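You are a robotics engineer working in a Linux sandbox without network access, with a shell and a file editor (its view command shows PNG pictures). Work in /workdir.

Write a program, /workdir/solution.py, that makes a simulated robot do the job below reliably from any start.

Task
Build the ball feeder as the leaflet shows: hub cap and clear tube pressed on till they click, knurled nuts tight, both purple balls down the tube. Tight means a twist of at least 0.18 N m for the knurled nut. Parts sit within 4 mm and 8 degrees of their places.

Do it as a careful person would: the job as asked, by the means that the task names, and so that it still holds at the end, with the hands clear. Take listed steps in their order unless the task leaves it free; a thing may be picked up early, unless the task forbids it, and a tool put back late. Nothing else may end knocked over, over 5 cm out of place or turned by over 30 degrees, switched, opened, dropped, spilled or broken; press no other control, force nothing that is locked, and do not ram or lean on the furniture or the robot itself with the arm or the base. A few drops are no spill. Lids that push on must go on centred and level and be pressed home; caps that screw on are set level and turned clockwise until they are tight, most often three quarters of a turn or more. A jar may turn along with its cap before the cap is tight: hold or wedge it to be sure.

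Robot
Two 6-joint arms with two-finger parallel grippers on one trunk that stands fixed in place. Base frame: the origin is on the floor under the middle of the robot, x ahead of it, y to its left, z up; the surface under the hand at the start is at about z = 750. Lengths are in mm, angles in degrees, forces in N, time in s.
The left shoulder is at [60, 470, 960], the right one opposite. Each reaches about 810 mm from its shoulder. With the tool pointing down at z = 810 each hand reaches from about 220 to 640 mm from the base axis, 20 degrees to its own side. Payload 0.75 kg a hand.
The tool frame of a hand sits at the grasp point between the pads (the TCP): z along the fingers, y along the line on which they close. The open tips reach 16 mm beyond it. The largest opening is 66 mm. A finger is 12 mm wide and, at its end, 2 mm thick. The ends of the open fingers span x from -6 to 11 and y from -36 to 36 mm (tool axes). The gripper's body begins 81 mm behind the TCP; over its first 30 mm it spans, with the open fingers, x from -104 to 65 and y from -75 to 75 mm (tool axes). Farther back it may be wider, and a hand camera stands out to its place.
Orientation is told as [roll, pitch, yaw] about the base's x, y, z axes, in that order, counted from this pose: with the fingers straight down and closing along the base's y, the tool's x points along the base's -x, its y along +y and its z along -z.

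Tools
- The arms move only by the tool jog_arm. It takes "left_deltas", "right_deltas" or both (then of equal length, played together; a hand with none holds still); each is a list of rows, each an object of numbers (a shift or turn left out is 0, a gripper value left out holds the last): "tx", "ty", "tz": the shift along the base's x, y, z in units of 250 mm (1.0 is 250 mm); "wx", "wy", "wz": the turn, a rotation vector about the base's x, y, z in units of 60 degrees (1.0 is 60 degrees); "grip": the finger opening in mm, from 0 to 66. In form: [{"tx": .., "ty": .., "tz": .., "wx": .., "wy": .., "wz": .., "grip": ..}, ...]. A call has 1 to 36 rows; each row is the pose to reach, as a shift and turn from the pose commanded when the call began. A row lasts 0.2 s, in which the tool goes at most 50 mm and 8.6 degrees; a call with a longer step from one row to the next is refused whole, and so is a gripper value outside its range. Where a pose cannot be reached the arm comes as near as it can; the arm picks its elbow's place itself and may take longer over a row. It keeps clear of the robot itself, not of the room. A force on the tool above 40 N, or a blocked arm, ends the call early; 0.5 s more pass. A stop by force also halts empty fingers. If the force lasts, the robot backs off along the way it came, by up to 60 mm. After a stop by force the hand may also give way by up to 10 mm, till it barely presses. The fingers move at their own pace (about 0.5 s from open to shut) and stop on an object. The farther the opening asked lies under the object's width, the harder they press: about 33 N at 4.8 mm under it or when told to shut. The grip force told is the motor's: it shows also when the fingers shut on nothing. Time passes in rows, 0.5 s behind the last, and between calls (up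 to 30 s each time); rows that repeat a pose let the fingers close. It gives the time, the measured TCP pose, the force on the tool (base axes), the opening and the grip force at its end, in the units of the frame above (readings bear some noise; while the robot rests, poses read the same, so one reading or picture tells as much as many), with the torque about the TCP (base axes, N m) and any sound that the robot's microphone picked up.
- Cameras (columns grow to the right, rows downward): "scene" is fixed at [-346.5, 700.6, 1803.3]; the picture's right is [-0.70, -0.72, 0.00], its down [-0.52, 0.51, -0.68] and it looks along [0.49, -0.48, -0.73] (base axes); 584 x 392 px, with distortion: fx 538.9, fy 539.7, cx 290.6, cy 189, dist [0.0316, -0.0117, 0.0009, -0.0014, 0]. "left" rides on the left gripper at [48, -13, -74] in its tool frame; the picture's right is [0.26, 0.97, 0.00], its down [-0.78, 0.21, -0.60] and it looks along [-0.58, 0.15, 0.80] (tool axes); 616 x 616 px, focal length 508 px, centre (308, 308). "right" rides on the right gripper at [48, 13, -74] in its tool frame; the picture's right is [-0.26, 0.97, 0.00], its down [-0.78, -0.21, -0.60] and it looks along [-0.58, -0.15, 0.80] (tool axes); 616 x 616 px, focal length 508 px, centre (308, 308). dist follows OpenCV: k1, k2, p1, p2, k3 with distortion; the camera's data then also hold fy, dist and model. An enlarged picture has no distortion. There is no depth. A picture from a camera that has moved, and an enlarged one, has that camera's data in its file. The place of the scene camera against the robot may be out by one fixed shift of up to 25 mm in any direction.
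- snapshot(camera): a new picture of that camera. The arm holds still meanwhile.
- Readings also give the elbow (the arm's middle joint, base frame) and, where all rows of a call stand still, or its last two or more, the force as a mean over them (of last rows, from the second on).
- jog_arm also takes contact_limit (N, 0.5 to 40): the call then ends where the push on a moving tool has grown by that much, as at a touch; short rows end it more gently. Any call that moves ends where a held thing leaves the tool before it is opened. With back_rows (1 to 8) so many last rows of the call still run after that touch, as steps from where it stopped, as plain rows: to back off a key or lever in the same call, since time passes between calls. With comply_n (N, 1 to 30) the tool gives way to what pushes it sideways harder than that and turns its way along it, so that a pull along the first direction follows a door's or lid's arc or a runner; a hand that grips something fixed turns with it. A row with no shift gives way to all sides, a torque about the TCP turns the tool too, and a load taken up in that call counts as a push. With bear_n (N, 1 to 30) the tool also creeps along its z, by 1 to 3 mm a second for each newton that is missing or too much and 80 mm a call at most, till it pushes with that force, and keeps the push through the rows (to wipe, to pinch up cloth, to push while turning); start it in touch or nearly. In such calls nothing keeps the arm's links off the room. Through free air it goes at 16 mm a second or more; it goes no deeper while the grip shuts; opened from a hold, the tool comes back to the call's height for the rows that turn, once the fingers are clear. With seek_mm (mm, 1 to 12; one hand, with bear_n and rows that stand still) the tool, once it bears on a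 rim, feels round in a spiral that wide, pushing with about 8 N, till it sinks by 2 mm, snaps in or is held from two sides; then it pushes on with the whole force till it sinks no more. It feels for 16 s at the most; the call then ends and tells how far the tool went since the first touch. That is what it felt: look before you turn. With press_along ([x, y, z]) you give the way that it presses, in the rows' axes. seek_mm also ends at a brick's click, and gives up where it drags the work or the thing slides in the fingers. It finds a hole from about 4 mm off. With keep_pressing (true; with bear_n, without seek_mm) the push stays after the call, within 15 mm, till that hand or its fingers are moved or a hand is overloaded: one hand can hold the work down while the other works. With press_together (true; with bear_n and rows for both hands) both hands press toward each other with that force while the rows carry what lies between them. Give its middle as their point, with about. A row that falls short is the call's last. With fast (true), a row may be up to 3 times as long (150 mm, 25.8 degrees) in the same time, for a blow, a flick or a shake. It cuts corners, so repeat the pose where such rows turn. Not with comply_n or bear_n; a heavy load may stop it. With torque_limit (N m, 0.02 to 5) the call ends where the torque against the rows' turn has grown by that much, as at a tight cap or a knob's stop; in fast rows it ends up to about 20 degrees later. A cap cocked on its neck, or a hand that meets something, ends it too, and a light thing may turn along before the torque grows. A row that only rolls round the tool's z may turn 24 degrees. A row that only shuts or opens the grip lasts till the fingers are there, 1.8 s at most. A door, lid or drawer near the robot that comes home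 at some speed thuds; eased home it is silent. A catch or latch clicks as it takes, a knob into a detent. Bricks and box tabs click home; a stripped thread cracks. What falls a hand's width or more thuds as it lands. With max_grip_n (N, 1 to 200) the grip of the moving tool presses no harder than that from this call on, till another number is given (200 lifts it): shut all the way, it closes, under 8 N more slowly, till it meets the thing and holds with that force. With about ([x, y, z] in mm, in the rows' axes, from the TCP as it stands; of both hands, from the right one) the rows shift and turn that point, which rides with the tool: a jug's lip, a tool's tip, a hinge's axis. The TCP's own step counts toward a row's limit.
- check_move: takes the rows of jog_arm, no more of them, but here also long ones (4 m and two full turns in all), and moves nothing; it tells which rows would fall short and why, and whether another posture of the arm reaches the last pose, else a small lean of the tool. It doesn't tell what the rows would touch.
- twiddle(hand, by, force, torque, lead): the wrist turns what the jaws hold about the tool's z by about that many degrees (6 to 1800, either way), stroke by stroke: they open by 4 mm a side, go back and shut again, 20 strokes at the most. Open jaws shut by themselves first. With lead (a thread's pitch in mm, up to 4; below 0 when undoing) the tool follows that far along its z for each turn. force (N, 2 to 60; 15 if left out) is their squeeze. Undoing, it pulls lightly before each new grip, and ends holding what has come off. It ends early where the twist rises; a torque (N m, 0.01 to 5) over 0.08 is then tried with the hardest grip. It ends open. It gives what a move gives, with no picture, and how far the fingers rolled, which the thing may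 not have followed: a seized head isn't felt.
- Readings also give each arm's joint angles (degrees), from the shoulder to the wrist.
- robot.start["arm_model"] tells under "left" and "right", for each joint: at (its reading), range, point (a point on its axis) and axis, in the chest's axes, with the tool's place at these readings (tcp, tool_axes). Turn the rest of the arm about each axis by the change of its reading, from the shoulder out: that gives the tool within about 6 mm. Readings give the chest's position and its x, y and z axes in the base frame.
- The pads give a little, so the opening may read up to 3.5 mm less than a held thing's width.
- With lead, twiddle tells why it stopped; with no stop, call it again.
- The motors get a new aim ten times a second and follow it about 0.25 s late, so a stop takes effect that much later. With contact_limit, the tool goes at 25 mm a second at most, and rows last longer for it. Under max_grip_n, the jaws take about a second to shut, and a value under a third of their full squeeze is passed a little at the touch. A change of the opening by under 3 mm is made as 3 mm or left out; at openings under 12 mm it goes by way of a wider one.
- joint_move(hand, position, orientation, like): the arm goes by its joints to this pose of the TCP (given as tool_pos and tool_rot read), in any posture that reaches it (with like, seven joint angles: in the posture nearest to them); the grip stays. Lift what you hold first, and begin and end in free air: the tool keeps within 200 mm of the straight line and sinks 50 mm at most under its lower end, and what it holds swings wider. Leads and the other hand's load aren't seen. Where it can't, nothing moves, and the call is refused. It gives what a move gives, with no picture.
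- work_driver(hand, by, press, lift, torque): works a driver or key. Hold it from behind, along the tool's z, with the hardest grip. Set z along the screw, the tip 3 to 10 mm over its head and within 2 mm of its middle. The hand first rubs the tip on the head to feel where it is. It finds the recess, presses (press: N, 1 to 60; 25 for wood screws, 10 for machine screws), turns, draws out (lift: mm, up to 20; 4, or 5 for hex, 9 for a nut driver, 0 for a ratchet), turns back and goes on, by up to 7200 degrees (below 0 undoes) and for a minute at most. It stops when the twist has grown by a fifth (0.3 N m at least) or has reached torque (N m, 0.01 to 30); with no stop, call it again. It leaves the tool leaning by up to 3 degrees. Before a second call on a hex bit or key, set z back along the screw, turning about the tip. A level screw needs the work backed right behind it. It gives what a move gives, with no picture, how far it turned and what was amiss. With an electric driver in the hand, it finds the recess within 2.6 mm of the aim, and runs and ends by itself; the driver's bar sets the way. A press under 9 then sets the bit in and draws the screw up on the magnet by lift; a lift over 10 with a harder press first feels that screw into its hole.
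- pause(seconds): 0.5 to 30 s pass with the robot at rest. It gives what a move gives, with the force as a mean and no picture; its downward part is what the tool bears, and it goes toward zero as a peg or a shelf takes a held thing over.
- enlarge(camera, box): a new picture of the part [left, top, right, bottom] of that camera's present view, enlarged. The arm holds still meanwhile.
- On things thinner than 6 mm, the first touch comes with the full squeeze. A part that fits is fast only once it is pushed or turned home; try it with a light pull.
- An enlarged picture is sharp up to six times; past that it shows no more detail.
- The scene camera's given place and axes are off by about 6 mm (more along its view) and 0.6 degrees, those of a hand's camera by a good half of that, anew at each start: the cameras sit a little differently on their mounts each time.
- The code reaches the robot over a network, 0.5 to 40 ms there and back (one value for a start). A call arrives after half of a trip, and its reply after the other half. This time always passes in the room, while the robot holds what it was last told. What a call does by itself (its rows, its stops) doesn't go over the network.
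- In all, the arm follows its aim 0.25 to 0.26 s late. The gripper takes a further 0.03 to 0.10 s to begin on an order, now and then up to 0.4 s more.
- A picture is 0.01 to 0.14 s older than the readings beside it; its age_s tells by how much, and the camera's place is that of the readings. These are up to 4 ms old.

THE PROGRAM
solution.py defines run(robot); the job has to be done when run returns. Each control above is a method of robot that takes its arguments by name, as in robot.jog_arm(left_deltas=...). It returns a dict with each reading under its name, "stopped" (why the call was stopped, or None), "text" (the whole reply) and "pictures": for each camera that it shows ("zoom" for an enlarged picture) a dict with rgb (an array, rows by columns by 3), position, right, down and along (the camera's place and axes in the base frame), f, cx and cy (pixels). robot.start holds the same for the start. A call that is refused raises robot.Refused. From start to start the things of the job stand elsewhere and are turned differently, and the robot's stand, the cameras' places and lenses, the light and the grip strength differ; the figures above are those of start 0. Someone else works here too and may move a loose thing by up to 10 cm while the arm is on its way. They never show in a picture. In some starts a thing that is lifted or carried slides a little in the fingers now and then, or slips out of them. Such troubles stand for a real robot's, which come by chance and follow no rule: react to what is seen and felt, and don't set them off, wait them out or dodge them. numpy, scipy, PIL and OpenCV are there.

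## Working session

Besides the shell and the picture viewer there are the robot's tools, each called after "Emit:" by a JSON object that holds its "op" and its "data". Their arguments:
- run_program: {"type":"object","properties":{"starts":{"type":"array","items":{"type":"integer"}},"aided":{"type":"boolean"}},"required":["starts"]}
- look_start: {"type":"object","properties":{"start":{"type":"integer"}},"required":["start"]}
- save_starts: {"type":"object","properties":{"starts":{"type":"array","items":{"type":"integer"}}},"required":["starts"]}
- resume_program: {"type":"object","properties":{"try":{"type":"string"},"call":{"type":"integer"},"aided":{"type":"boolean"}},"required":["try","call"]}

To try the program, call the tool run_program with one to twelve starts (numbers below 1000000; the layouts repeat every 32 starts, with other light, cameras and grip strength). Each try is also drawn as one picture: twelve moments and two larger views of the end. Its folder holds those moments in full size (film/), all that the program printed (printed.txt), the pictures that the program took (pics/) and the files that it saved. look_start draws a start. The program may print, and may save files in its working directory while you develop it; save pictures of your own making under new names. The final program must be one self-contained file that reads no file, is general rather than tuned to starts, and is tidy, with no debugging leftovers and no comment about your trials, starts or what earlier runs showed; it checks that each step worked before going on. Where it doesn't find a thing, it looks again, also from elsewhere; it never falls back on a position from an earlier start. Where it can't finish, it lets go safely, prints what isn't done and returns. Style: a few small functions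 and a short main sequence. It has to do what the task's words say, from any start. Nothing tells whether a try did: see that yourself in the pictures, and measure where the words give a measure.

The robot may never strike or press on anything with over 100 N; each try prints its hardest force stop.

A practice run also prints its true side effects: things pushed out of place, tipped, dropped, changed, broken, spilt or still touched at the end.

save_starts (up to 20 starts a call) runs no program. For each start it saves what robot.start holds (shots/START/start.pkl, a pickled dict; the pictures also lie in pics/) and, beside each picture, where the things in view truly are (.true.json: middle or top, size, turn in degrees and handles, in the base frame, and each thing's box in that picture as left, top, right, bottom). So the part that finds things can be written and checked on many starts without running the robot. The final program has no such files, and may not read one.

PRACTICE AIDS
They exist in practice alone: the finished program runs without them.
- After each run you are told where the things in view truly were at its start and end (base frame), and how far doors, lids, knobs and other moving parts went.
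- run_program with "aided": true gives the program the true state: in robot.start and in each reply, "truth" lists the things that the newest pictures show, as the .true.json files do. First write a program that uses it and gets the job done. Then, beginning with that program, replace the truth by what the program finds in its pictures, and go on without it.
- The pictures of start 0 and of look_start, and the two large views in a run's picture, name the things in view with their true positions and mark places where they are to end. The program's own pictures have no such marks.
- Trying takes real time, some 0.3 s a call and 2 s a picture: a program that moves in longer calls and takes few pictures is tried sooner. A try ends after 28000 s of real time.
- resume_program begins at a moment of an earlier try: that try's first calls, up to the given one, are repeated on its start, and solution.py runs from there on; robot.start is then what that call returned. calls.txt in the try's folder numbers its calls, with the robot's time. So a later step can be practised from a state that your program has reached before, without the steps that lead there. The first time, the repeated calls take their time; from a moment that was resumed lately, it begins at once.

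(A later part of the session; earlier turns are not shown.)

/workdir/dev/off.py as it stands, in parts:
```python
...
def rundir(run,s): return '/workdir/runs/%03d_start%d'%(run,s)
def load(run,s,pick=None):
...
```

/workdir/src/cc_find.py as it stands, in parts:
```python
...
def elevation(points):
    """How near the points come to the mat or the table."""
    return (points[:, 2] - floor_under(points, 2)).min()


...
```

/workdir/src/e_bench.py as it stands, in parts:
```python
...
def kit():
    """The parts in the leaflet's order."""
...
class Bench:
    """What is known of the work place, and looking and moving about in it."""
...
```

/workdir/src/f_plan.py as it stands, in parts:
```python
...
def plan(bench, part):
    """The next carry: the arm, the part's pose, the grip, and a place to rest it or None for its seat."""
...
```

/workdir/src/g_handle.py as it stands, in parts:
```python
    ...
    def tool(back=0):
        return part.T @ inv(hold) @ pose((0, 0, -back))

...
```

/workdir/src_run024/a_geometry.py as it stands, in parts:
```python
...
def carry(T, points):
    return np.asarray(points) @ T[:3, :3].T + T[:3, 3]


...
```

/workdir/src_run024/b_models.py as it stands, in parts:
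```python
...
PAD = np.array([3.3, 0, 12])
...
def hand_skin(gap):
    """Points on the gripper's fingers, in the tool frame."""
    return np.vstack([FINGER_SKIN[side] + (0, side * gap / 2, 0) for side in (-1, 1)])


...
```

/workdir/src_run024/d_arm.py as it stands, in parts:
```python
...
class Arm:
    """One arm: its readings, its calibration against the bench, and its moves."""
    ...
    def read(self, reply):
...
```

```bash
cd /workdir; export OMP_NUM_THREADS=1; cat >> dev/off.py <<'E'
def restore(run,s,n):
    rec=pickle.load(open(rundir(run,s)+'/rec.pkl','rb')); S=pickle.loads([x for k,x in rec['states'] if k==n][-1])
    b=Bench.__new__(Bench); b.parts,b.base,b.arms=kit(),S['base'],[]
    for p,v in zip(b.parts,S['parts']): p.__dict__.update(v)
    for d in S['arms']:
        a=Arm.__new__(Arm); a.__dict__.update(d); a.held=None if d['held'] is None else b.parts[d['held']]; b.arms.append(a)
    b.busy=b.arms[S['busy']]; return b
E
python3 - <<'E'
exec(open('/workdir/dev/off.py').read())
b=restore(24,14,254); p=b.parts[4]; p.failures=[]; print(p.T,p.middle)
for k in range(3):
    arm,T,g,rest=plan(b,p); tool=T@p.kind.grips[g]; print('elev',elevation(carry(tool,hand_skin(26))),'roll',tool[2,1],'pad',carry(tool,PAD)); p.failures.append((0,tool))
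E
time python3 dev/t27.py 0 32
```

```text
[[   0.34    0.93    0.13 -163.78]
 [  -0.04   -0.12    0.99  347.08]
 [   0.94   -0.34   -0.      2.07]
 [   0.      0.      0.      1.  ]] [-162.88  354.02    2.07]
plan cap cost 12.4 [('left', [2.0, 0.0, 9.0], 'tilts', [40, 55], array([ 0.,  0., 87.]))]
elev 0.6289850341912882 roll -0.342020080846496 pad [-161.95  355.91    3.94]
plan cap cost 14.5 [('left', [0.0, 0.0, 8.0], 'tilts', [28, 70], array([ 0.,  0., 87.]))]
elev -1.2447421022158345 roll 0.34202008084649593 pad [-162.75  355.01    2.06]
plan cap cost 14.8 [('left', [0.0, 0.0, 8.0], 'tilts', [20, 0], array([-96., 136.,   9.])), ('left', [0.0, 0.0, 8.0], 'tilts', [45, 45], array([ 0.,  0., 87.]))]
elev 0.7625701022650748 roll -0.342020080846496 pad [-162.75  355.01    2.06]
3 [ 540 -140] [  0. 298.  15.] 0 wheel cost 14.4 [('left', [0.0, 0.0, 24.0], 'tilts', [5, 5], ([-20., 260.,   0.])), ('right', [0.0, 0.0, 25.5], 'tilts', [60, 60], ([ 0.,  0., 57.]))]
4 [540  60] [  35. -220.   10.] 0 shelf cost 39.9 [('right', [-54.0, 0.0, 5.5], 'tilts', [5, 5], ([ -60., -190.,    0.])), ('left', [-20.0, 0.0, 7.3], 'tilts', [40, 40], ([-30., 190.,   0.])), ('left', [54.0, 0.0, 7.3], 'tilts', 
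5 [540  60] [  35. -220.   10.] 0 shelf cost 21.8 [('right', [-54.0, 0.0, 7.3], 'tilts', [15, 15], ([-120., -140.,    0.])), ('left', [54.0, 0.0, 7.3], 'tilts', [30, 30], ([32.,  0., 51.]))]
10 [540  60] [  35. -220.   10.] 0 !! no way to carry the shelf
12 [490 -90] [-31. 388.   3.] 90 servo cost 12.4 [('left', [10.0, 0.0, 48.0], 'tilts', [5, 5], ([-79., 178.,  10.])), ('right', [10.0, 0.0, 48.0], 'tilts', [35, 55], ([-120., -240.,    0.])), ('right', [8.0, 0.0, 29.0], 'tilts',
13 [540  60] [  35. -220.   10.] 0 shelf cost 21.8 [('right', [-54.0, 0.0, 7.3], 'tilts', [15, 15], ([-120.,   30.,    0.])), ('left', [54.0, 0.0, 7.3], 'tilts', [25, 25], ([32.,  0., 51.]))]
14 [390  60] [-163.  354.    2.] 93 cap cost 14.1 [('left', [0.0, 0.0, 8.0], 'tilts', [20, 5], ([-96., 136.,   9.])), ('left', [0.0, 0.0, 8.0], 'tilts', [45, 45], ([ 0.,  0., 87.]))]
17 [540  60] [  35. -220.   10.] 0 shelf cost 22.2 [('right', [-54.0, 0.0, 7.3], 'tilts', [15, 15], ([-100., -220.,    0.])), ('left', [54.0, 0.0, 7.3], 'tilts', [35, 35], ([32.,  0., 51.]))]
real	7m59.028s
user	7m18.608s
sys	0m2.782s
```

```bash
cd /workdir && ls && ls src dev && wc src/*.py
```

```text
dev
pics
runs
shots
solution.py
src
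src_ctx4
src_ctx5
src_ctx6
src_ctx7
src_ctx8
src_run024
start0
tmp
dev:
build.py
bund.py
dims.py
e10.py
e11.py
e12.py
e13.py
e7.py
e8.py
e9.py
ed.py
eng.py
fing.py
fing2.py
grid.py
hook.py
id.py
id2.py
j1.py
j2.py
j3.py
k1.py
kfit.py
kin.py
lay.py
lib0.py
lint.py
mkres.py
mont.py
off.py
over.py
p19.py
p19b.py
state.py
sum5.py
t1.py
t10.py
t11.py
t12.py
t13.py
t14.py
t15.py
t16.py
t17.py
t18.py
t19.py
t2.py
t20.py
t21.py
t22.py
t23.py
t24.py
t25.py
t26.py
t27.py
t28.py
t29.py
t3.py
t30.py
t31.py
t32.py
t33.py
t34.py
t4.py
t5.py
t6.py
t7.py
t8.py
t9.py
tr.py
tri.py
x1.py
x2.py
x_body.py
x_drift.py
x_exp1.py
x_exp2.py
x_nut.py
x_nut2.py
x_probe.py

src:
a_geometry.py
b_models.py
c_view.py
cc_find.py
d_arm.py
e_bench.py
f_plan.py
g_handle.py
h_mount.py
i_nut.py
j_main.py
  178   966  7164 src/a_geometry.py
  135  1143  7484 src/b_models.py
  241  1781 12800 src/c_view.py
  229  1534 12140 src/cc_find.py
  253  1593 13218 src/d_arm.py
  260  1557 12377 src/e_bench.py
  134   844  6807 src/f_plan.py
  216  1285  9871 src/g_handle.py
  131   738  5583 src/h_mount.py
  132   816  6558 src/i_nut.py
  101   369  3437 src/j_main.py
 2010 12626 97439 total
```

```bash
cd /workdir && cat dev/build.py && cat dev/t27.py && cat dev/ed.py && cat dev/lint.py
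```

```text
import sys,glob
# usage: build.py final | build.py [extra files...]
src=''.join(open(f).read() for f in sorted(glob.glob('/workdir/src/*.py')))
if sys.argv[1:]!=['final']:
    src+=''.join(open(f).read() for f in sys.argv[1:] if not f.startswith('+'))+open('/workdir/dev/hook.py').read()+''.join(open(f[1:]).read() for f in sys.argv[1:] if f.startswith('+'))
compile(src,'solution.py','exec'); open('/workdir/solution.py','w').write(src); print(len(src.split('\n')),'lines')
# planner on recombined layouts: other base place, random calibration error, lying parts turned at random
import sys; A=sys.argv[1:]; sys.argv=['x']
exec(open('/workdir/dev/t12.py').read())
OUT=[]
def say(*a): OUT.append(' '.join(map(str,a)))
def setup(k):
    rng=np.random.default_rng(k); s=k%16; bench=mock(s)
    o=np.array([rng.choice([390,390,440,490,540,540]),rng.choice([-140,-90,-40,10,60]),757])
    for arm in bench.arms:
        arm.calibration[12:15]=arm.shoulder-o; arm.calibration[:6]=rng.uniform(-3,3,6)
    for p in bench.parts:
        if p.name in('tube','cap','servo','chute'):
            m=p.middle; p.T=pose(m)@spin(rng.uniform(0,360))@pose(-m)@p.T
        if p.name=='ball' and -135<p.middle[0]<-90 and 200<p.middle[1]<305: p.T=above(p.T,8)
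    return bench,o
for k in (range(int(A[0]),int(A[1])) if len(A)>1 else ()):
    bench,o=setup(k)
    for p in bench.parts:
        try:
            plan(bench,p)
            if float(OUT[-1].split()[3])>11: print(k,o[:2],p.middle.round(),round(lean(p.T)),OUT[-1].replace('array','')[5:200])
        except Trouble as e: print(k,o[:2],p.middle.round(),round(lean(p.T)),'!!',e)
        p.T=bench.seat(p); p.mounted=p.placed=True
        if p.name=='ball': p.T=None
        if p.name=='nut':
            p.T=above(p.T,-6.5)
            try:
                stroke_plan(bench,p)
                if float(OUT[-1].split()[1])>2.8: print(k,o[:2],OUT[-1][:60])
            except Trouble as e: print(k,o[:2],'!!',e)
    sys.stdout.flush()
def sub(f,a,b):
    f='/workdir/src/'+f if '/' not in f else f
    s=open(f).read(); assert s.count(a)==1,(f,a,s.count(a)); open(f,'w').write(s.replace(a,b))
import symtable,builtins,sys,ast
src=open('/workdir/solution.py').read(); top=symtable.symtable(src,'s','exec')
G={s.get_name() for s in top.get_symbols() if s.is_assigned() or s.is_imported() or s.is_namespace()}|set(dir(builtins))
used=set()
def walk(t):
    for s in t.get_symbols():
        if s.is_referenced() and (s.is_global() or t is top):
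            used.add(s.get_name())
            if s.get_name() not in G: print('undefined',s.get_name(),'in',t.get_name())
    for c in t.get_children(): walk(c)
walk(top)
print('unused globals',[s.get_name() for s in top.get_symbols() if s.get_name() not in used and s.get_name()!='run'])
tree=ast.parse(src); attrs={n.attr for n in ast.walk(tree) if isinstance(n,ast.Attribute)}
print('unused methods',[f.name for c in tree.body if isinstance(c,ast.ClassDef) for f in c.body if isinstance(f,ast.FunctionDef) and f.name not in attrs and not f.name.startswith('_')])
```

```bash
cd /workdir && cat src/d_arm.py src/e_bench.py
```

```text
# ---------------------------------------------------------------- the arms

UPPER_ARM, UPPER_BEND, FOREARM, HAND_LENGTH = 305.85, 11.228, 300, 200
JOINT_LOW = np.array([-150, -60, 33, -110, 14, -168])
JOINT_HIGH = np.array([150, 67, 158, 110, 120, 168])
JOINT_SLACK = np.array([.12, .55, .35, .1, .2, .1])
SLACK_GROWTH = np.array([0, .007, .002, 0, 0, 0])  # for each degree that the upper arm leans out
PITCH_JOINTS = np.array([0, 1, 1, 0, 1, 0])
JOINT_STIFFNESS = np.array([80, 330, 300, 60, 100, 25])  # N m per radian
ROW_KEYS = ("tx", "ty", "tz", "wx", "wy", "wz")
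ROW_UNITS = np.array([250, 250, 250, 60, 60, 60])
OPEN = 66
DECK_FRONT, DECK_TOP, COLUMN_RADIUS = 123, -127, 80
# How far the joint zeros, the camera's mount and the shoulder's place may be off, and the board slide.
CALIBRATION_DOUBT = np.r_[[3] * 6, [.15] * 3, [.2] * 3, 999, 999, 10, .3, .3, .3, 3, 3, .3]


def forward(angles):
    """Tool poses in the shoulder's frame."""
    q = np.radians(angles)
    upper, fore = q[..., 1] + np.radians(UPPER_BEND), q[..., 1] + q[..., 2]
    out = UPPER_ARM * np.sin(upper) + FOREARM * np.sin(fore)
    wrist = [out * np.cos(q[..., 0]), out * np.sin(q[..., 0]),
             UPPER_ARM * np.cos(upper) + FOREARM * np.cos(fore)]
    T = np.zeros(q.shape[:-1] + (4, 4)) + np.eye(4)
    T[..., :3, :3] = (Rotation.from_euler("ZY", np.stack([q[..., 0], fore], -1))
                      * Rotation.from_euler("ZYZ", q[..., 3:])).as_matrix()
    T[..., :3, 3] = np.stack(wrist, -1) + HAND_LENGTH * T[..., :3, 2]
    return T


def backward(T):
    """Joint angles for tool poses in the shoulder's frame; out of reach, the arm is stretched."""
    x, y, z = np.moveaxis(T[..., :3, 3] - HAND_LENGTH * T[..., :3, 2], -1, 0)
    span = (x * x + y * y + z * z - UPPER_ARM ** 2 - FOREARM ** 2) / (2 * UPPER_ARM * FOREARM)
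    elbow, swing = np.arccos(np.clip(span, -1, .985)), np.arctan2(y, x)
    upper = np.arctan2(np.hypot(x, y), z) - np.arctan2(FOREARM * np.sin(elbow),
                                                       UPPER_ARM + FOREARM * np.cos(elbow))
    c, s, cf, sf = np.cos(swing), np.sin(swing), np.cos(upper + elbow), np.sin(upper + elbow)
    axes = np.array([[c * cf, s * cf, -sf], [-s, c, 0 * c], [c * sf, s * sf, cf]])
    Q = np.moveaxis(axes, (0, 1), (-2, -1)) @ T[..., :3, :3]
    angles = [swing, upper, elbow, np.arctan2(Q[..., 1, 2], Q[..., 0, 2]),
              np.arccos(np.clip(Q[..., 2, 2], -1, 1)), np.arctan2(Q[..., 2, 1], -Q[..., 2, 0])]
    return np.degrees(np.stack(angles, -1)) + (0, -UPPER_BEND, UPPER_BEND, 0, 0, 0)


def deck_room(T):
    """How far the hand is from the robot's deck and the arm's column, for tool poses in the shoulder's frame."""
    x, y, z = np.moveaxis(T[..., :3, :3] @ HAND_POINTS.T + T[..., :3, 3:], -2, 0)
    return np.minimum(np.maximum(x - DECK_FRONT, z - DECK_TOP), np.hypot(x, y) - COLUMN_RADIUS).min(-1)


def between(corners, step=.5):
    """A dense path of joint angles through the corners."""
    legs = [np.linspace(a, b, int(np.abs(b - a).max() / step) + 2) for a, b in zip(corners, corners[1:])]
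    return np.vstack(legs)


class Arm:
    """One arm: its readings, its calibration against the bench, and its moves."""

    def __init__(self, robot, side):
        self.robot, self.side, self.sign = robot, side, 1 if side == "left" else -1
        self.shoulder = np.array([60, 470 * self.sign, 960])
        self.slack, self.held, self.fixes, self.mat_tone = np.zeros(6), None, [], None
        self.clicked, self.older_fixes = False, 0
        self.read(robot.start)
        self.aimed = self.angles
        given = View(robot.start["pictures"][side]).given
        self.mount = inv(pose(self.shoulder) @ forward(self.angles)) @ given
        self.expected = np.r_[np.zeros(12), self.shoulder - (470, -40, 757), np.zeros(6)]
        self.calibration = self.expected.copy()

    def read(self, reply):
        T = pose(np.array(reply[self.side + "_tool_pos"]) - self.shoulder)
        T[:3, :3] = Rotation.from_euler("xyz", reply[self.side + "_tool_rot"], degrees=True).as_matrix()
        self.angles, self.reply = backward(T @ FINGERS_DOWN), reply
        self.clicked |= "snap" in str(reply.get("heard"))
        self.gap = reply[self.side + "_finger_gap"]
        self.force = np.array(reply[self.side + "_contact_force"])
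        self.torque = np.array(reply[self.side + "_ft_torque"])
        return reply

    def tool(self, angles=None, calibration=None):
        """Where the tool truly is at these joint readings."""
        x = self.calibration if calibration is None else calibration
        return pose(x[12:15], x[15:18]) @ forward((self.angles if angles is None else angles) + x[:6])

    def camera(self, angles, calibration=None):
        x = self.calibration if calibration is None else calibration
        return self.tool(angles, x) @ pose(x[6:9], x[9:12]) @ self.mount

    def joints(self, T):
        x = self.calibration
        return backward(inv(pose(x[12:15], x[15:18])) @ T) - x[:6]

    def room(self, angles):
        """The room to the deck, both as the robot reckons it and as it truly is."""
        return np.minimum(deck_room(forward(angles)), deck_room(forward(angles + self.calibration[:6])))

    def strain(self, angles):
        """A cost that grows toward the joints' limits and the deck, and is infinite beyond them."""
        room = np.minimum(angles - JOINT_LOW, JOINT_HIGH - angles) / (20, 6, 14, 70, 20, 30)
        room = np.concatenate([room, self.room(angles)[..., None] / 24], -1)
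        return np.where((room > 0).all(-1), (np.maximum(0, 1 - room) ** 2).sum(-1), np.inf)

    def add_fix(self, angles, T, information):
        """Takes in a measured pose of the camera."""
        spread = inv(information + np.eye(6) * 1e-3) + np.diag(np.repeat([.15, .03], 3) ** 2)
        self.fixes.append((angles, T, np.linalg.cholesky(inv(spread)).T))
        self.recalibrate(angles)

    def fixed_poses(self, calibration):
        """The measured poses of the camera, the older ones as they are after the work board's slide."""
        x, y, angle = calibration[18:]
        poses = np.array([T for _, T, _ in self.fixes])
        poses[:self.older_fixes] = pose((x, y, 0), (0, 0, angle)) @ poses[:self.older_fixes]
        return poses

    def allow_slide(self):
        """Notes that the work board may have slid on the table since the fixes so far."""
        poses = self.fixed_poses(self.calibration)
        self.fixes = [(angles, T, weight) for (angles, _, weight), T in zip(self.fixes, poses)]
        self.older_fixes, self.calibration[18:] = len(poses), 0

    def recalibrate(self, angles):
        """Fits the calibration to all fixes, most closely to those near these joint angles."""
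        readings, _, weights = map(np.array, zip(*self.fixes))
        near = np.exp(-(norm(readings - angles, axis=1) / 25) ** 2)
        weights = weights * (.3 + .7 * near)[:, None, None]

        def misfit(x):
            errors = weights @ offset(self.camera(readings, x), self.fixed_poses(x))[..., None]
            return np.r_[errors.ravel(), (x - self.expected) / CALIBRATION_DOUBT]

        self.calibration = least_squares(misfit, self.calibration, loss="soft_l1", f_scale=1.5).x

    def learn_mount(self, views):
        """Finds the open fingers in the views, which tells where the tool is for the camera."""
        tips = Shape([finger(side, np.add(FINGER_TIP, (0, self.gap / 2, 0))) for side in (-1, 1)])
        keep = tips.edges[:, 2] > -15
        tips.edges, tips.is_hole = tips.edges[keep], tips.is_hole[keep]
        for view in views:
            view.T, view.fingers = self.mount, []
        shifts = patch(9, .75, np.arange(-18, 18.1, 1.5)) @ self.mount[:3, :3].T
        scores = sum(view.contrast(tips, np.eye(4), "grey", shifts, band=1)[0] for view in views)
        T, met = fit(views, tips, pose(shifts[scores.argmax()]), [2, 2, 2, .3, .3, .3],
                     (1.2, .8, .6, .4, .4))
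        if met > .7:
            self.expected[6:12] = offset(inv(T), np.eye(4))
            self.calibration[6:12] = self.expected[6:12]
            self.recalibrate(self.angles)
        return met > .7

    def picture(self, box=None):
        """A new view, posed as the calibration has it."""
        if box is None:
            picture = self.robot.snapshot(camera=self.side)["pictures"][self.side]
        else:
            picture = self.robot.enlarge(camera=self.side, box=box)["pictures"]["zoom"]
        view = View(picture, self.mat_tone)
        self.mat_tone = view.mat_tone
        view.angles = self.angles = backward(pose(-self.shoulder) @ view.given @ inv(self.mount))
        self.place(view)
        return view

    def place(self, view):
        view.T = self.camera(view.angles)
        tool = inv(view.T) @ self.tool(view.angles)
        view.fingers = [(FINGERS[k], tool @ pose((0, k * self.gap / 2, 0))) for k in (-1, 1)]
        if self.held:
            view.fingers.append((self.held.kind.shape, tool @ self.held.hold))

    def send(self, steps, grip=None, **options):
        """One call of the arm: steps are shifts and turns from the pose commanded last."""
        rows = [dict(zip(ROW_KEYS, (step / ROW_UNITS).tolist())) for step in steps]
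        if grip is not None:
            rows[0]["grip"] = float(np.clip(grip, 0, OPEN))
        try:
            reply = self.read(self.robot.jog_arm(**{self.side + "_deltas": rows}, **options))
        except self.robot.Refused as refusal:
            raise Trouble("a move was refused: %s" % refusal)
        if reply["stopped"] or "out of reach" in reply["text"]:
            self.aimed, self.slack = self.angles, np.zeros(6)
            why = reply["stopped"] or "out of reach"
            raise (Resisted if "torque grew" in why else Trouble)("the %s arm: %s" % (self.side, why))
        if self.lost_hold():
            raise Trouble("the %s slipped out of the fingers" % self.held.name)

    def lost_hold(self):
        return self.held is not None and self.gap < self.held.width - 4

    def origin(self, trust):
        """Where a move starts: with full trust at the readings, with none where the last was aimed."""
        return self.aimed + trust * (self.angles - self.aimed)

    def follow(self, path, pace=40., trust=1., led=1, **options):
        """Runs along a dense path of joint angles, leading the led joints by their friction's slack."""
        path = np.vstack([self.origin(trust), path])
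        aims, haste = [path[0] + self.slack], 3 if options.get("fast") else 1
        for before, after in zip(path, path[1:]):
            band = JOINT_SLACK + SLACK_GROWTH * max(after[1], 0)
            self.slack = np.clip(self.slack + 4 * led * (after - before), -band, band)
            aims.append(after + self.slack)
        aims, self.aimed = np.array(aims), path[-1]
        steps = offset(forward(aims[1:]), forward(aims[:-1]))
        spent = np.maximum(norm(steps[:, :3], axis=1) / pace, norm(steps[:, 3:], axis=1) / min(pace, 8))
        spent = np.r_[0, np.cumsum(spent / haste + 1e-9)]
        speeds = np.ones(int(spent[-1] + 1.9))
        speeds[[0, -1]] = .55
        marks = np.r_[0, np.cumsum(speeds), speeds.sum()] * spent[-1] / speeds.sum()
        poses = forward(np.array([np.interp(marks, spent, joint) for joint in aims.T]).T)
        for first in range(0, len(poses) - 1, 36):
            self.send(offset(poses[first + 1:first + 37], poses[first]), **options)

    def straight(self, *goals, pace=10., trust=1., **options):
        """Moves the tool along straight lines through the poses."""
        path, start = [], self.tool(self.origin(trust))
        for goal in goals:
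            step = offset(goal, start)
            n = int(norm(step) / 2) + 2
            path += [moved(start, step * k / n) for k in range(1, n + 1)]
            start = goal
        self.follow(self.joints(np.array(path)), pace, trust, **options)

    def shift(self, step, pace=6.):
        """Moves the command on by the step, whatever holds the tool up."""
        self.straight(moved(self.tool(self.aimed), step), pace=pace, trust=0)

    def correct(self, step):
        """Shifts the tool by a small step. It goes up and down for it, since joints at rest stick."""
        aim = moved(self.tool(self.aimed), step)
        self.straight(above(aim, 10), aim, pace=5, trust=0, led=PITCH_JOINTS)

    def aim_at(self, angles):
        poses = forward(np.linspace(self.aimed, angles, 4))
        self.aimed = angles
        self.send(offset(poses[1:], poses[0]))

    def push(self, point, force):
        """Leads the soft joints on, so that the point pushes harder by about this force."""
        local = carry(inv(self.tool()), point)
        shifts = np.array([carry(T, local) - point for T in self.tool(self.angles + .01 * np.eye(6))])
        self.aim_at(self.aimed + np.degrees(shifts @ force / np.radians(.01) / 1000 / JOINT_STIFFNESS))

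    def relax(self):
        """Takes the command back to where the tool is, so that it presses on nothing."""
        self.aimed, self.slack = self.aimed + self.slack, np.zeros(6)
        self.aim_at(self.angles)

    def grip(self, opening, rows=1, **options):
        self.send(np.zeros((rows, 6)), opening, **options)


# ---------------------------------------------------------------- the bench

SIGHT_LINE = unit(np.array([-.38, 0, .95]))
# For the left arm (mirrored for the right): the point looked at, its distance, yaw and tilt.
BASE_VIEWS = [((-20, 0, 20), 290, -70, -10), ((-30, 20, 20), 290, 5, 10)]
MAT_VIEWS = [((-150, 40, 0), 330, -50, -18), ((-20, 190, 0), 330, -10, 0),
             ((-165, 170, 0), 330, -40, -22), ((-150, 320, 0), 330, 30, -15),
             ((-30, 360, 0), 330, -20, -10)]


class Part:
    """One part of the kit, and its seat on the part that takes it (its host; None is the base).

    The entry is how far above its seat the part first meets something. T is its pose if that is
    known, the hold its pose in the hand, and the leads are places where to look for it.
    The fall is where it slipped out, and the failures are the arms and tool poses of failed grips.
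    It is placed once it was let go on its seat, and mounted once it was seen there.
    """

    def __init__(self, name, host, seat, entry):
        self.name, self.kind, self.host, self.seat, self.entry = name, KINDS[name], host, seat, entry
        self.T, self.hold, self.fall, self.leads, self.failures = None, None, None, [], []
        self.placed = self.mounted = False

    @property
    def middle(self):
        return carry(self.T, self.kind.shape.middle)


def kit():
    """The parts in the leaflet's order."""
    servo = Part("servo", None, pose((0, 10, 18), (0, 0, -90)), 25.5)
    bridge = Part("bridge", None, pose((32, 0, 56), (0, 0, 90)), 43)
    tube = Part("tube", bridge, pose((0, 0, 28)), 7)
    return [servo, Part("chute", None, pose((-22, -37.1, 18), (0, 0, -90)), 3),
            Part("shelf", None, pose((32, 0, 51), (0, 0, 90)), 48),
            Part("wheel", servo, pose((10, 0, 39)), 37), Part("cap", servo, pose((10, 0, 69)), 7),
            bridge, *[Part("nut", None, pose((*post, 90)), 9) for post in POSTS],
            tube, *[Part("ball", tube, pose((0, 0, 53)), 0) for _ in range(2)]]


def shift_base(views, T, step, others, riders):
    """Shifts and turns the base by a few such steps, to where its outline suits the wood's colour."""
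    shifts, options = patch(3 * step, step * .75), []
    for angle in np.arange(-3, 4) * step * .6:
        U = T @ spin(angle)
        hiding = others + [(shape, U @ V) for shape, V in riders]
        sums = [view.contrast(SLAB, U, "wood", shifts, hiding, step) for view in views]
        worth = sum(total for total, _ in sums) / (sum(count for _, count in sums) + 50)
        worth -= .01 * (norm(shifts, axis=1) + abs(angle)) / step
        options.append((worth.max(), pose(shifts[worth.argmax()]) @ U))
    return max(options, key=lambda option: option[0])[1]


class Bench:
    """What is known of the work place, and looking and moving about in it."""

    def __init__(self, robot):
        self.robot, self.arms = robot, [Arm(robot, "left"), Arm(robot, "right")]
        self.base, self.parts, self.busy = np.eye(4), kit(), self.arms[0]

    def things(self, but=()):
        """The shape and pose of all that stands on the bench."""
        return [(BASE, self.base), (FITTINGS, np.eye(4))] + [
            (p.kind.shape, p.T) for p in self.parts if p.T is not None and p not in but]

    def loose(self):
        """The parts that are neither placed nor in a hand."""
        return [p for p in self.parts if not p.placed and all(arm.held is not p for arm in self.arms)]

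    def perched(self, part):
        """Whether the part was last seen up on the work."""
        return part.T is not None and BASE.distance(carry(inv(self.base) @ part.T, part.kind.skin)) < 5

    def seat(self, part):
        return (part.host.T if part.host else self.base) @ part.seat

    def clearance(self, points, but=(), reach=30.):
        """How near the points come to the bench or to anything on it."""
        return self.distance(points, but, min(reach, elevation(points)))

    def distance(self, points, but, reach):
        """How near the points come to the things on the bench; reach if they stay farther off."""
        low, high = points.min(0), points.max(0)
        for shape, T in self.things(but) + [(BACK_OF_TABLE, np.eye(4))]:
            middle = carry(T, shape.middle)
            if norm(middle - np.clip(middle, low, high)) < shape.radius + reach:
                reach = shape.distance(carry(inv(T), points), reach)
        return reach

    def load(self, arm):
        """Points on the hand and on what it holds, in the tool frame."""
        points = [PALM_SKIN, hand_skin(arm.gap)[::4]]
        if arm.held:
            points.append(carry(arm.held.hold, arm.held.kind.skin))
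        return np.vstack(points)

    def travel(self, arm, goal, grip=OPEN):
        """Goes to the joint angles in an arc that is high enough, with the other arm out of the way."""
        for other in self.arms:
            if other is not arm:
                self.park(other)
        self.busy = arm
        self.arc(arm, goal, None if arm.held else grip)

    def arc(self, arm, goal, grip=None):
        load, ends, options = self.load(arm), np.array([arm.angles, goal]), []
        heights = arm.tool(ends)[:, 2, 3]
        levers = np.radians(norm(forward(ends)[:, :2, 3], axis=1))
        for level in (0, 70, 100, 130, 170, 210, 250, 300):
            tops = ends - np.outer(np.maximum(level - heights, 0) / levers, np.eye(6)[1])
            path = between(tops, 2.5)
            gaps = [self.clearance(carry(T, load)) for T in arm.tool(path)] + [7 * arm.room(path).min()]
            options.append((min(gaps), -level, tops))
            if min(gaps) > 25:
                break
        tops = max(options, key=lambda option: option[:2])[2]
        arm.follow(between([ends[0], *tops, ends[1]]), grip=grip)

    def park(self, arm):
        goal = np.array([-8 * arm.sign, 5, 85, 0, 90, 0])
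        if np.abs(arm.angles - goal).max() > 5:
            self.arc(arm, goal)

    def aim(self, arm, point, distance, yaw, tilt, lowest=0):
        """Joint angles from which the camera sees the point well, turned about as wished."""
        wishes = [(abs(a) / 30 + abs(b - tilt) / 10, hand_pose(yaw + a, b))
                  for a in range(-180, 180, 15) for b in np.r_[tilt, -40:51:10]]
        costs, poses = map(np.array, zip(*wishes))
        poses[:, :3, 3] = point - poses[:, :3, :3] @ (arm.mount[:3, 3] * (1, 0, 1) + distance * SIGHT_LINE)
        angles, load = arm.joints(poses), self.load(arm)
        costs = costs + arm.strain(angles) + np.where(poses[:, 2, 3] < lowest, np.inf, 0)
        for i in np.argsort(costs)[:np.isfinite(costs).sum()]:
            if self.clearance(carry(poses[i], load)) > 22:
                return angles[i]
        return None

    def look(self, arm, box=None):
        """Takes a picture and lets its grid lines refine the arm's calibration."""
        view = arm.picture(box)
        fix = fix_camera(view, view.grid_lines(), view.T, (2, .5))
        say("   look", fix and offset(fix[0], view.T))
        if fix:
            arm.add_fix(view.angles, *fix)
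            arm.place(view)
        return view

    def anchor(self, arm, view, reach):
        """Fixes a camera that is far off: the grid gives all but whole steps, the base gives those."""
        lines = view.grid_lines()
        fix = len(lines[0]) > 400 and fix_camera(view, lines, rough_camera(view, lines), (10, 2))
        if not fix:
            return False
        steps, scores = np.arange(-reach, reach + 1, GRID), []
        shifts = [pose((x, y, 0)) for x in steps for y in steps]
        for shift in shifts:
            view.T = shift @ fix[0]
            total, count = view.contrast(SLAB, np.eye(4), "wood", np.zeros((1, 3)), band=4)
            scores.append(total[0] / (count + 150))
        best = np.argsort(scores)[::-1]
        if scores[best[0]] < .35 or scores[best[0]] < 1.15 * scores[best[1]]:
            return False
        arm.add_fix(view.angles, shifts[best[0]] @ fix[0], fix[1])
        return True

    def calibrate(self, arm):
        """Finds the base from high up, then views it from several sides."""
        views = []
        for x, y, yaw in ((300, 130, -20), (340, 40, -30), (270, 200, -15), (380, 120, -40), (300, 0, 0)):
            T = pose((x, y * arm.sign, 1060) - arm.shoulder) @ hand_pose(yaw * arm.sign)
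            self.travel(arm, backward(T))
            views.append(arm.picture())
            if self.anchor(arm, views[-1], 220):
                break
        else:
            raise Trouble("the feeder's base was not found")
        for point, distance, yaw, tilt in BASE_VIEWS:
            point = np.multiply(point, (1, arm.sign, 1))
            self.travel(arm, self.aim(arm, point, distance, yaw * arm.sign, tilt, 150))
            views.append(arm.picture())
            self.anchor(arm, views[-1], 40)
        views += self.sweep(arm)
        if not arm.learn_mount(views[:4]) and not arm.learn_mount(views[4:]):
            raise Trouble("the %s camera does not show its fingers" % arm.side)
        for view in views:
            arm.place(view)
        return views

    def sweep(self, arm, turn=0):
        """Views of this arm's half of the mat."""
        views = []
        for point, distance, yaw, tilt in MAT_VIEWS:
            point = np.multiply(point, (1, arm.sign, 1))
            goal = self.aim(arm, point, distance, (yaw + turn) * arm.sign, tilt, 150)
            if goal is not None:
                self.travel(arm, goal)
                views.append(self.look(arm))
        return views

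    def nearest_arm(self, point):
        return min(self.arms, key=lambda arm: norm(arm.calibration[12:14] - point[:2]))

    def view_round(self, arm, point, distance, turns, tilt=0):
        """Views of the point from several sides."""
        x, y = point[:2] - arm.calibration[12:14]
        views = []
        for turn in turns:
            goal = self.aim(arm, point, distance, np.degrees(np.arctan2(y, x)) + turn, tilt, 70)
            if goal is not None:
                self.travel(arm, goal)
                views.append(self.look(arm))
        return views

    def follow_base(self, views, searches=((), (3, 1.5), (8, 4, 2), (12, 12, 8, 4, 2), (32, 20, 12, 8, 4, 2))):
        """Fits the base, which may have slid, with all that is mounted on it. Gives the share that fits."""
        mounted = [part for part in self.parts if part.mounted and part.T is not None]
        riders = [(part.kind.shape, inv(self.base) @ part.T) for part in mounted if part.name != "tube"]
        others, results = self.things(mounted)[1:], []
        for steps in searches:
            T = self.base
            for step in steps:
                T = shift_base(views, T, step, others, riders)
            results.append(fit(views, BASE, T, (3, 3, .01, .01, .01, 2), (4, 3, 2, 1.5, 1, .7, .5), others,
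                               riders=riders))
            say("   base", offset(results[-1][0], self.base)[[0, 1, 5]], "at", offset(results[-1][0], np.eye(4))[[0, 1, 5]], "met %.2f" % results[-1][1])
            if results[-1][1] > .7:
                break
        return max(results, key=lambda result: result[1])

    def check_base(self, view):
        """Lets the base follow a view that shows it well. False if the view speaks against its pose."""
        if len(view.outline(BASE, self.base, self.things()[1:])[0]) < 100:
            return True
        T, met = self.follow_base([view], [()])
        if met > .72:
            self.move_base(T)
        return met > .45

    def find_base(self):
        """Views the work from two sides with an empty hand, from more if the base is not clear."""
        arm = min(self.arms, key=lambda arm: (arm.held is not None, arm is not self.busy))
        for distance, turns in ((270, (30, -35)), (350, (-60, 0, 55))):
            views = self.view_round(arm, carry(self.base, (0, 0, 30)), distance, turns)
            T, met = self.follow_base(views)
            if met > .55:
                self.move_base(T)
                return views
        raise Trouble("the feeder's base was not found")

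    def allow_slide(self):
        for arm in self.arms:
            arm.allow_slide()

    def move_base(self, T):
        for part in self.parts:
            if part.mounted and part.T is not None:
                part.T = T @ inv(self.base) @ part.T
        self.base = T
```

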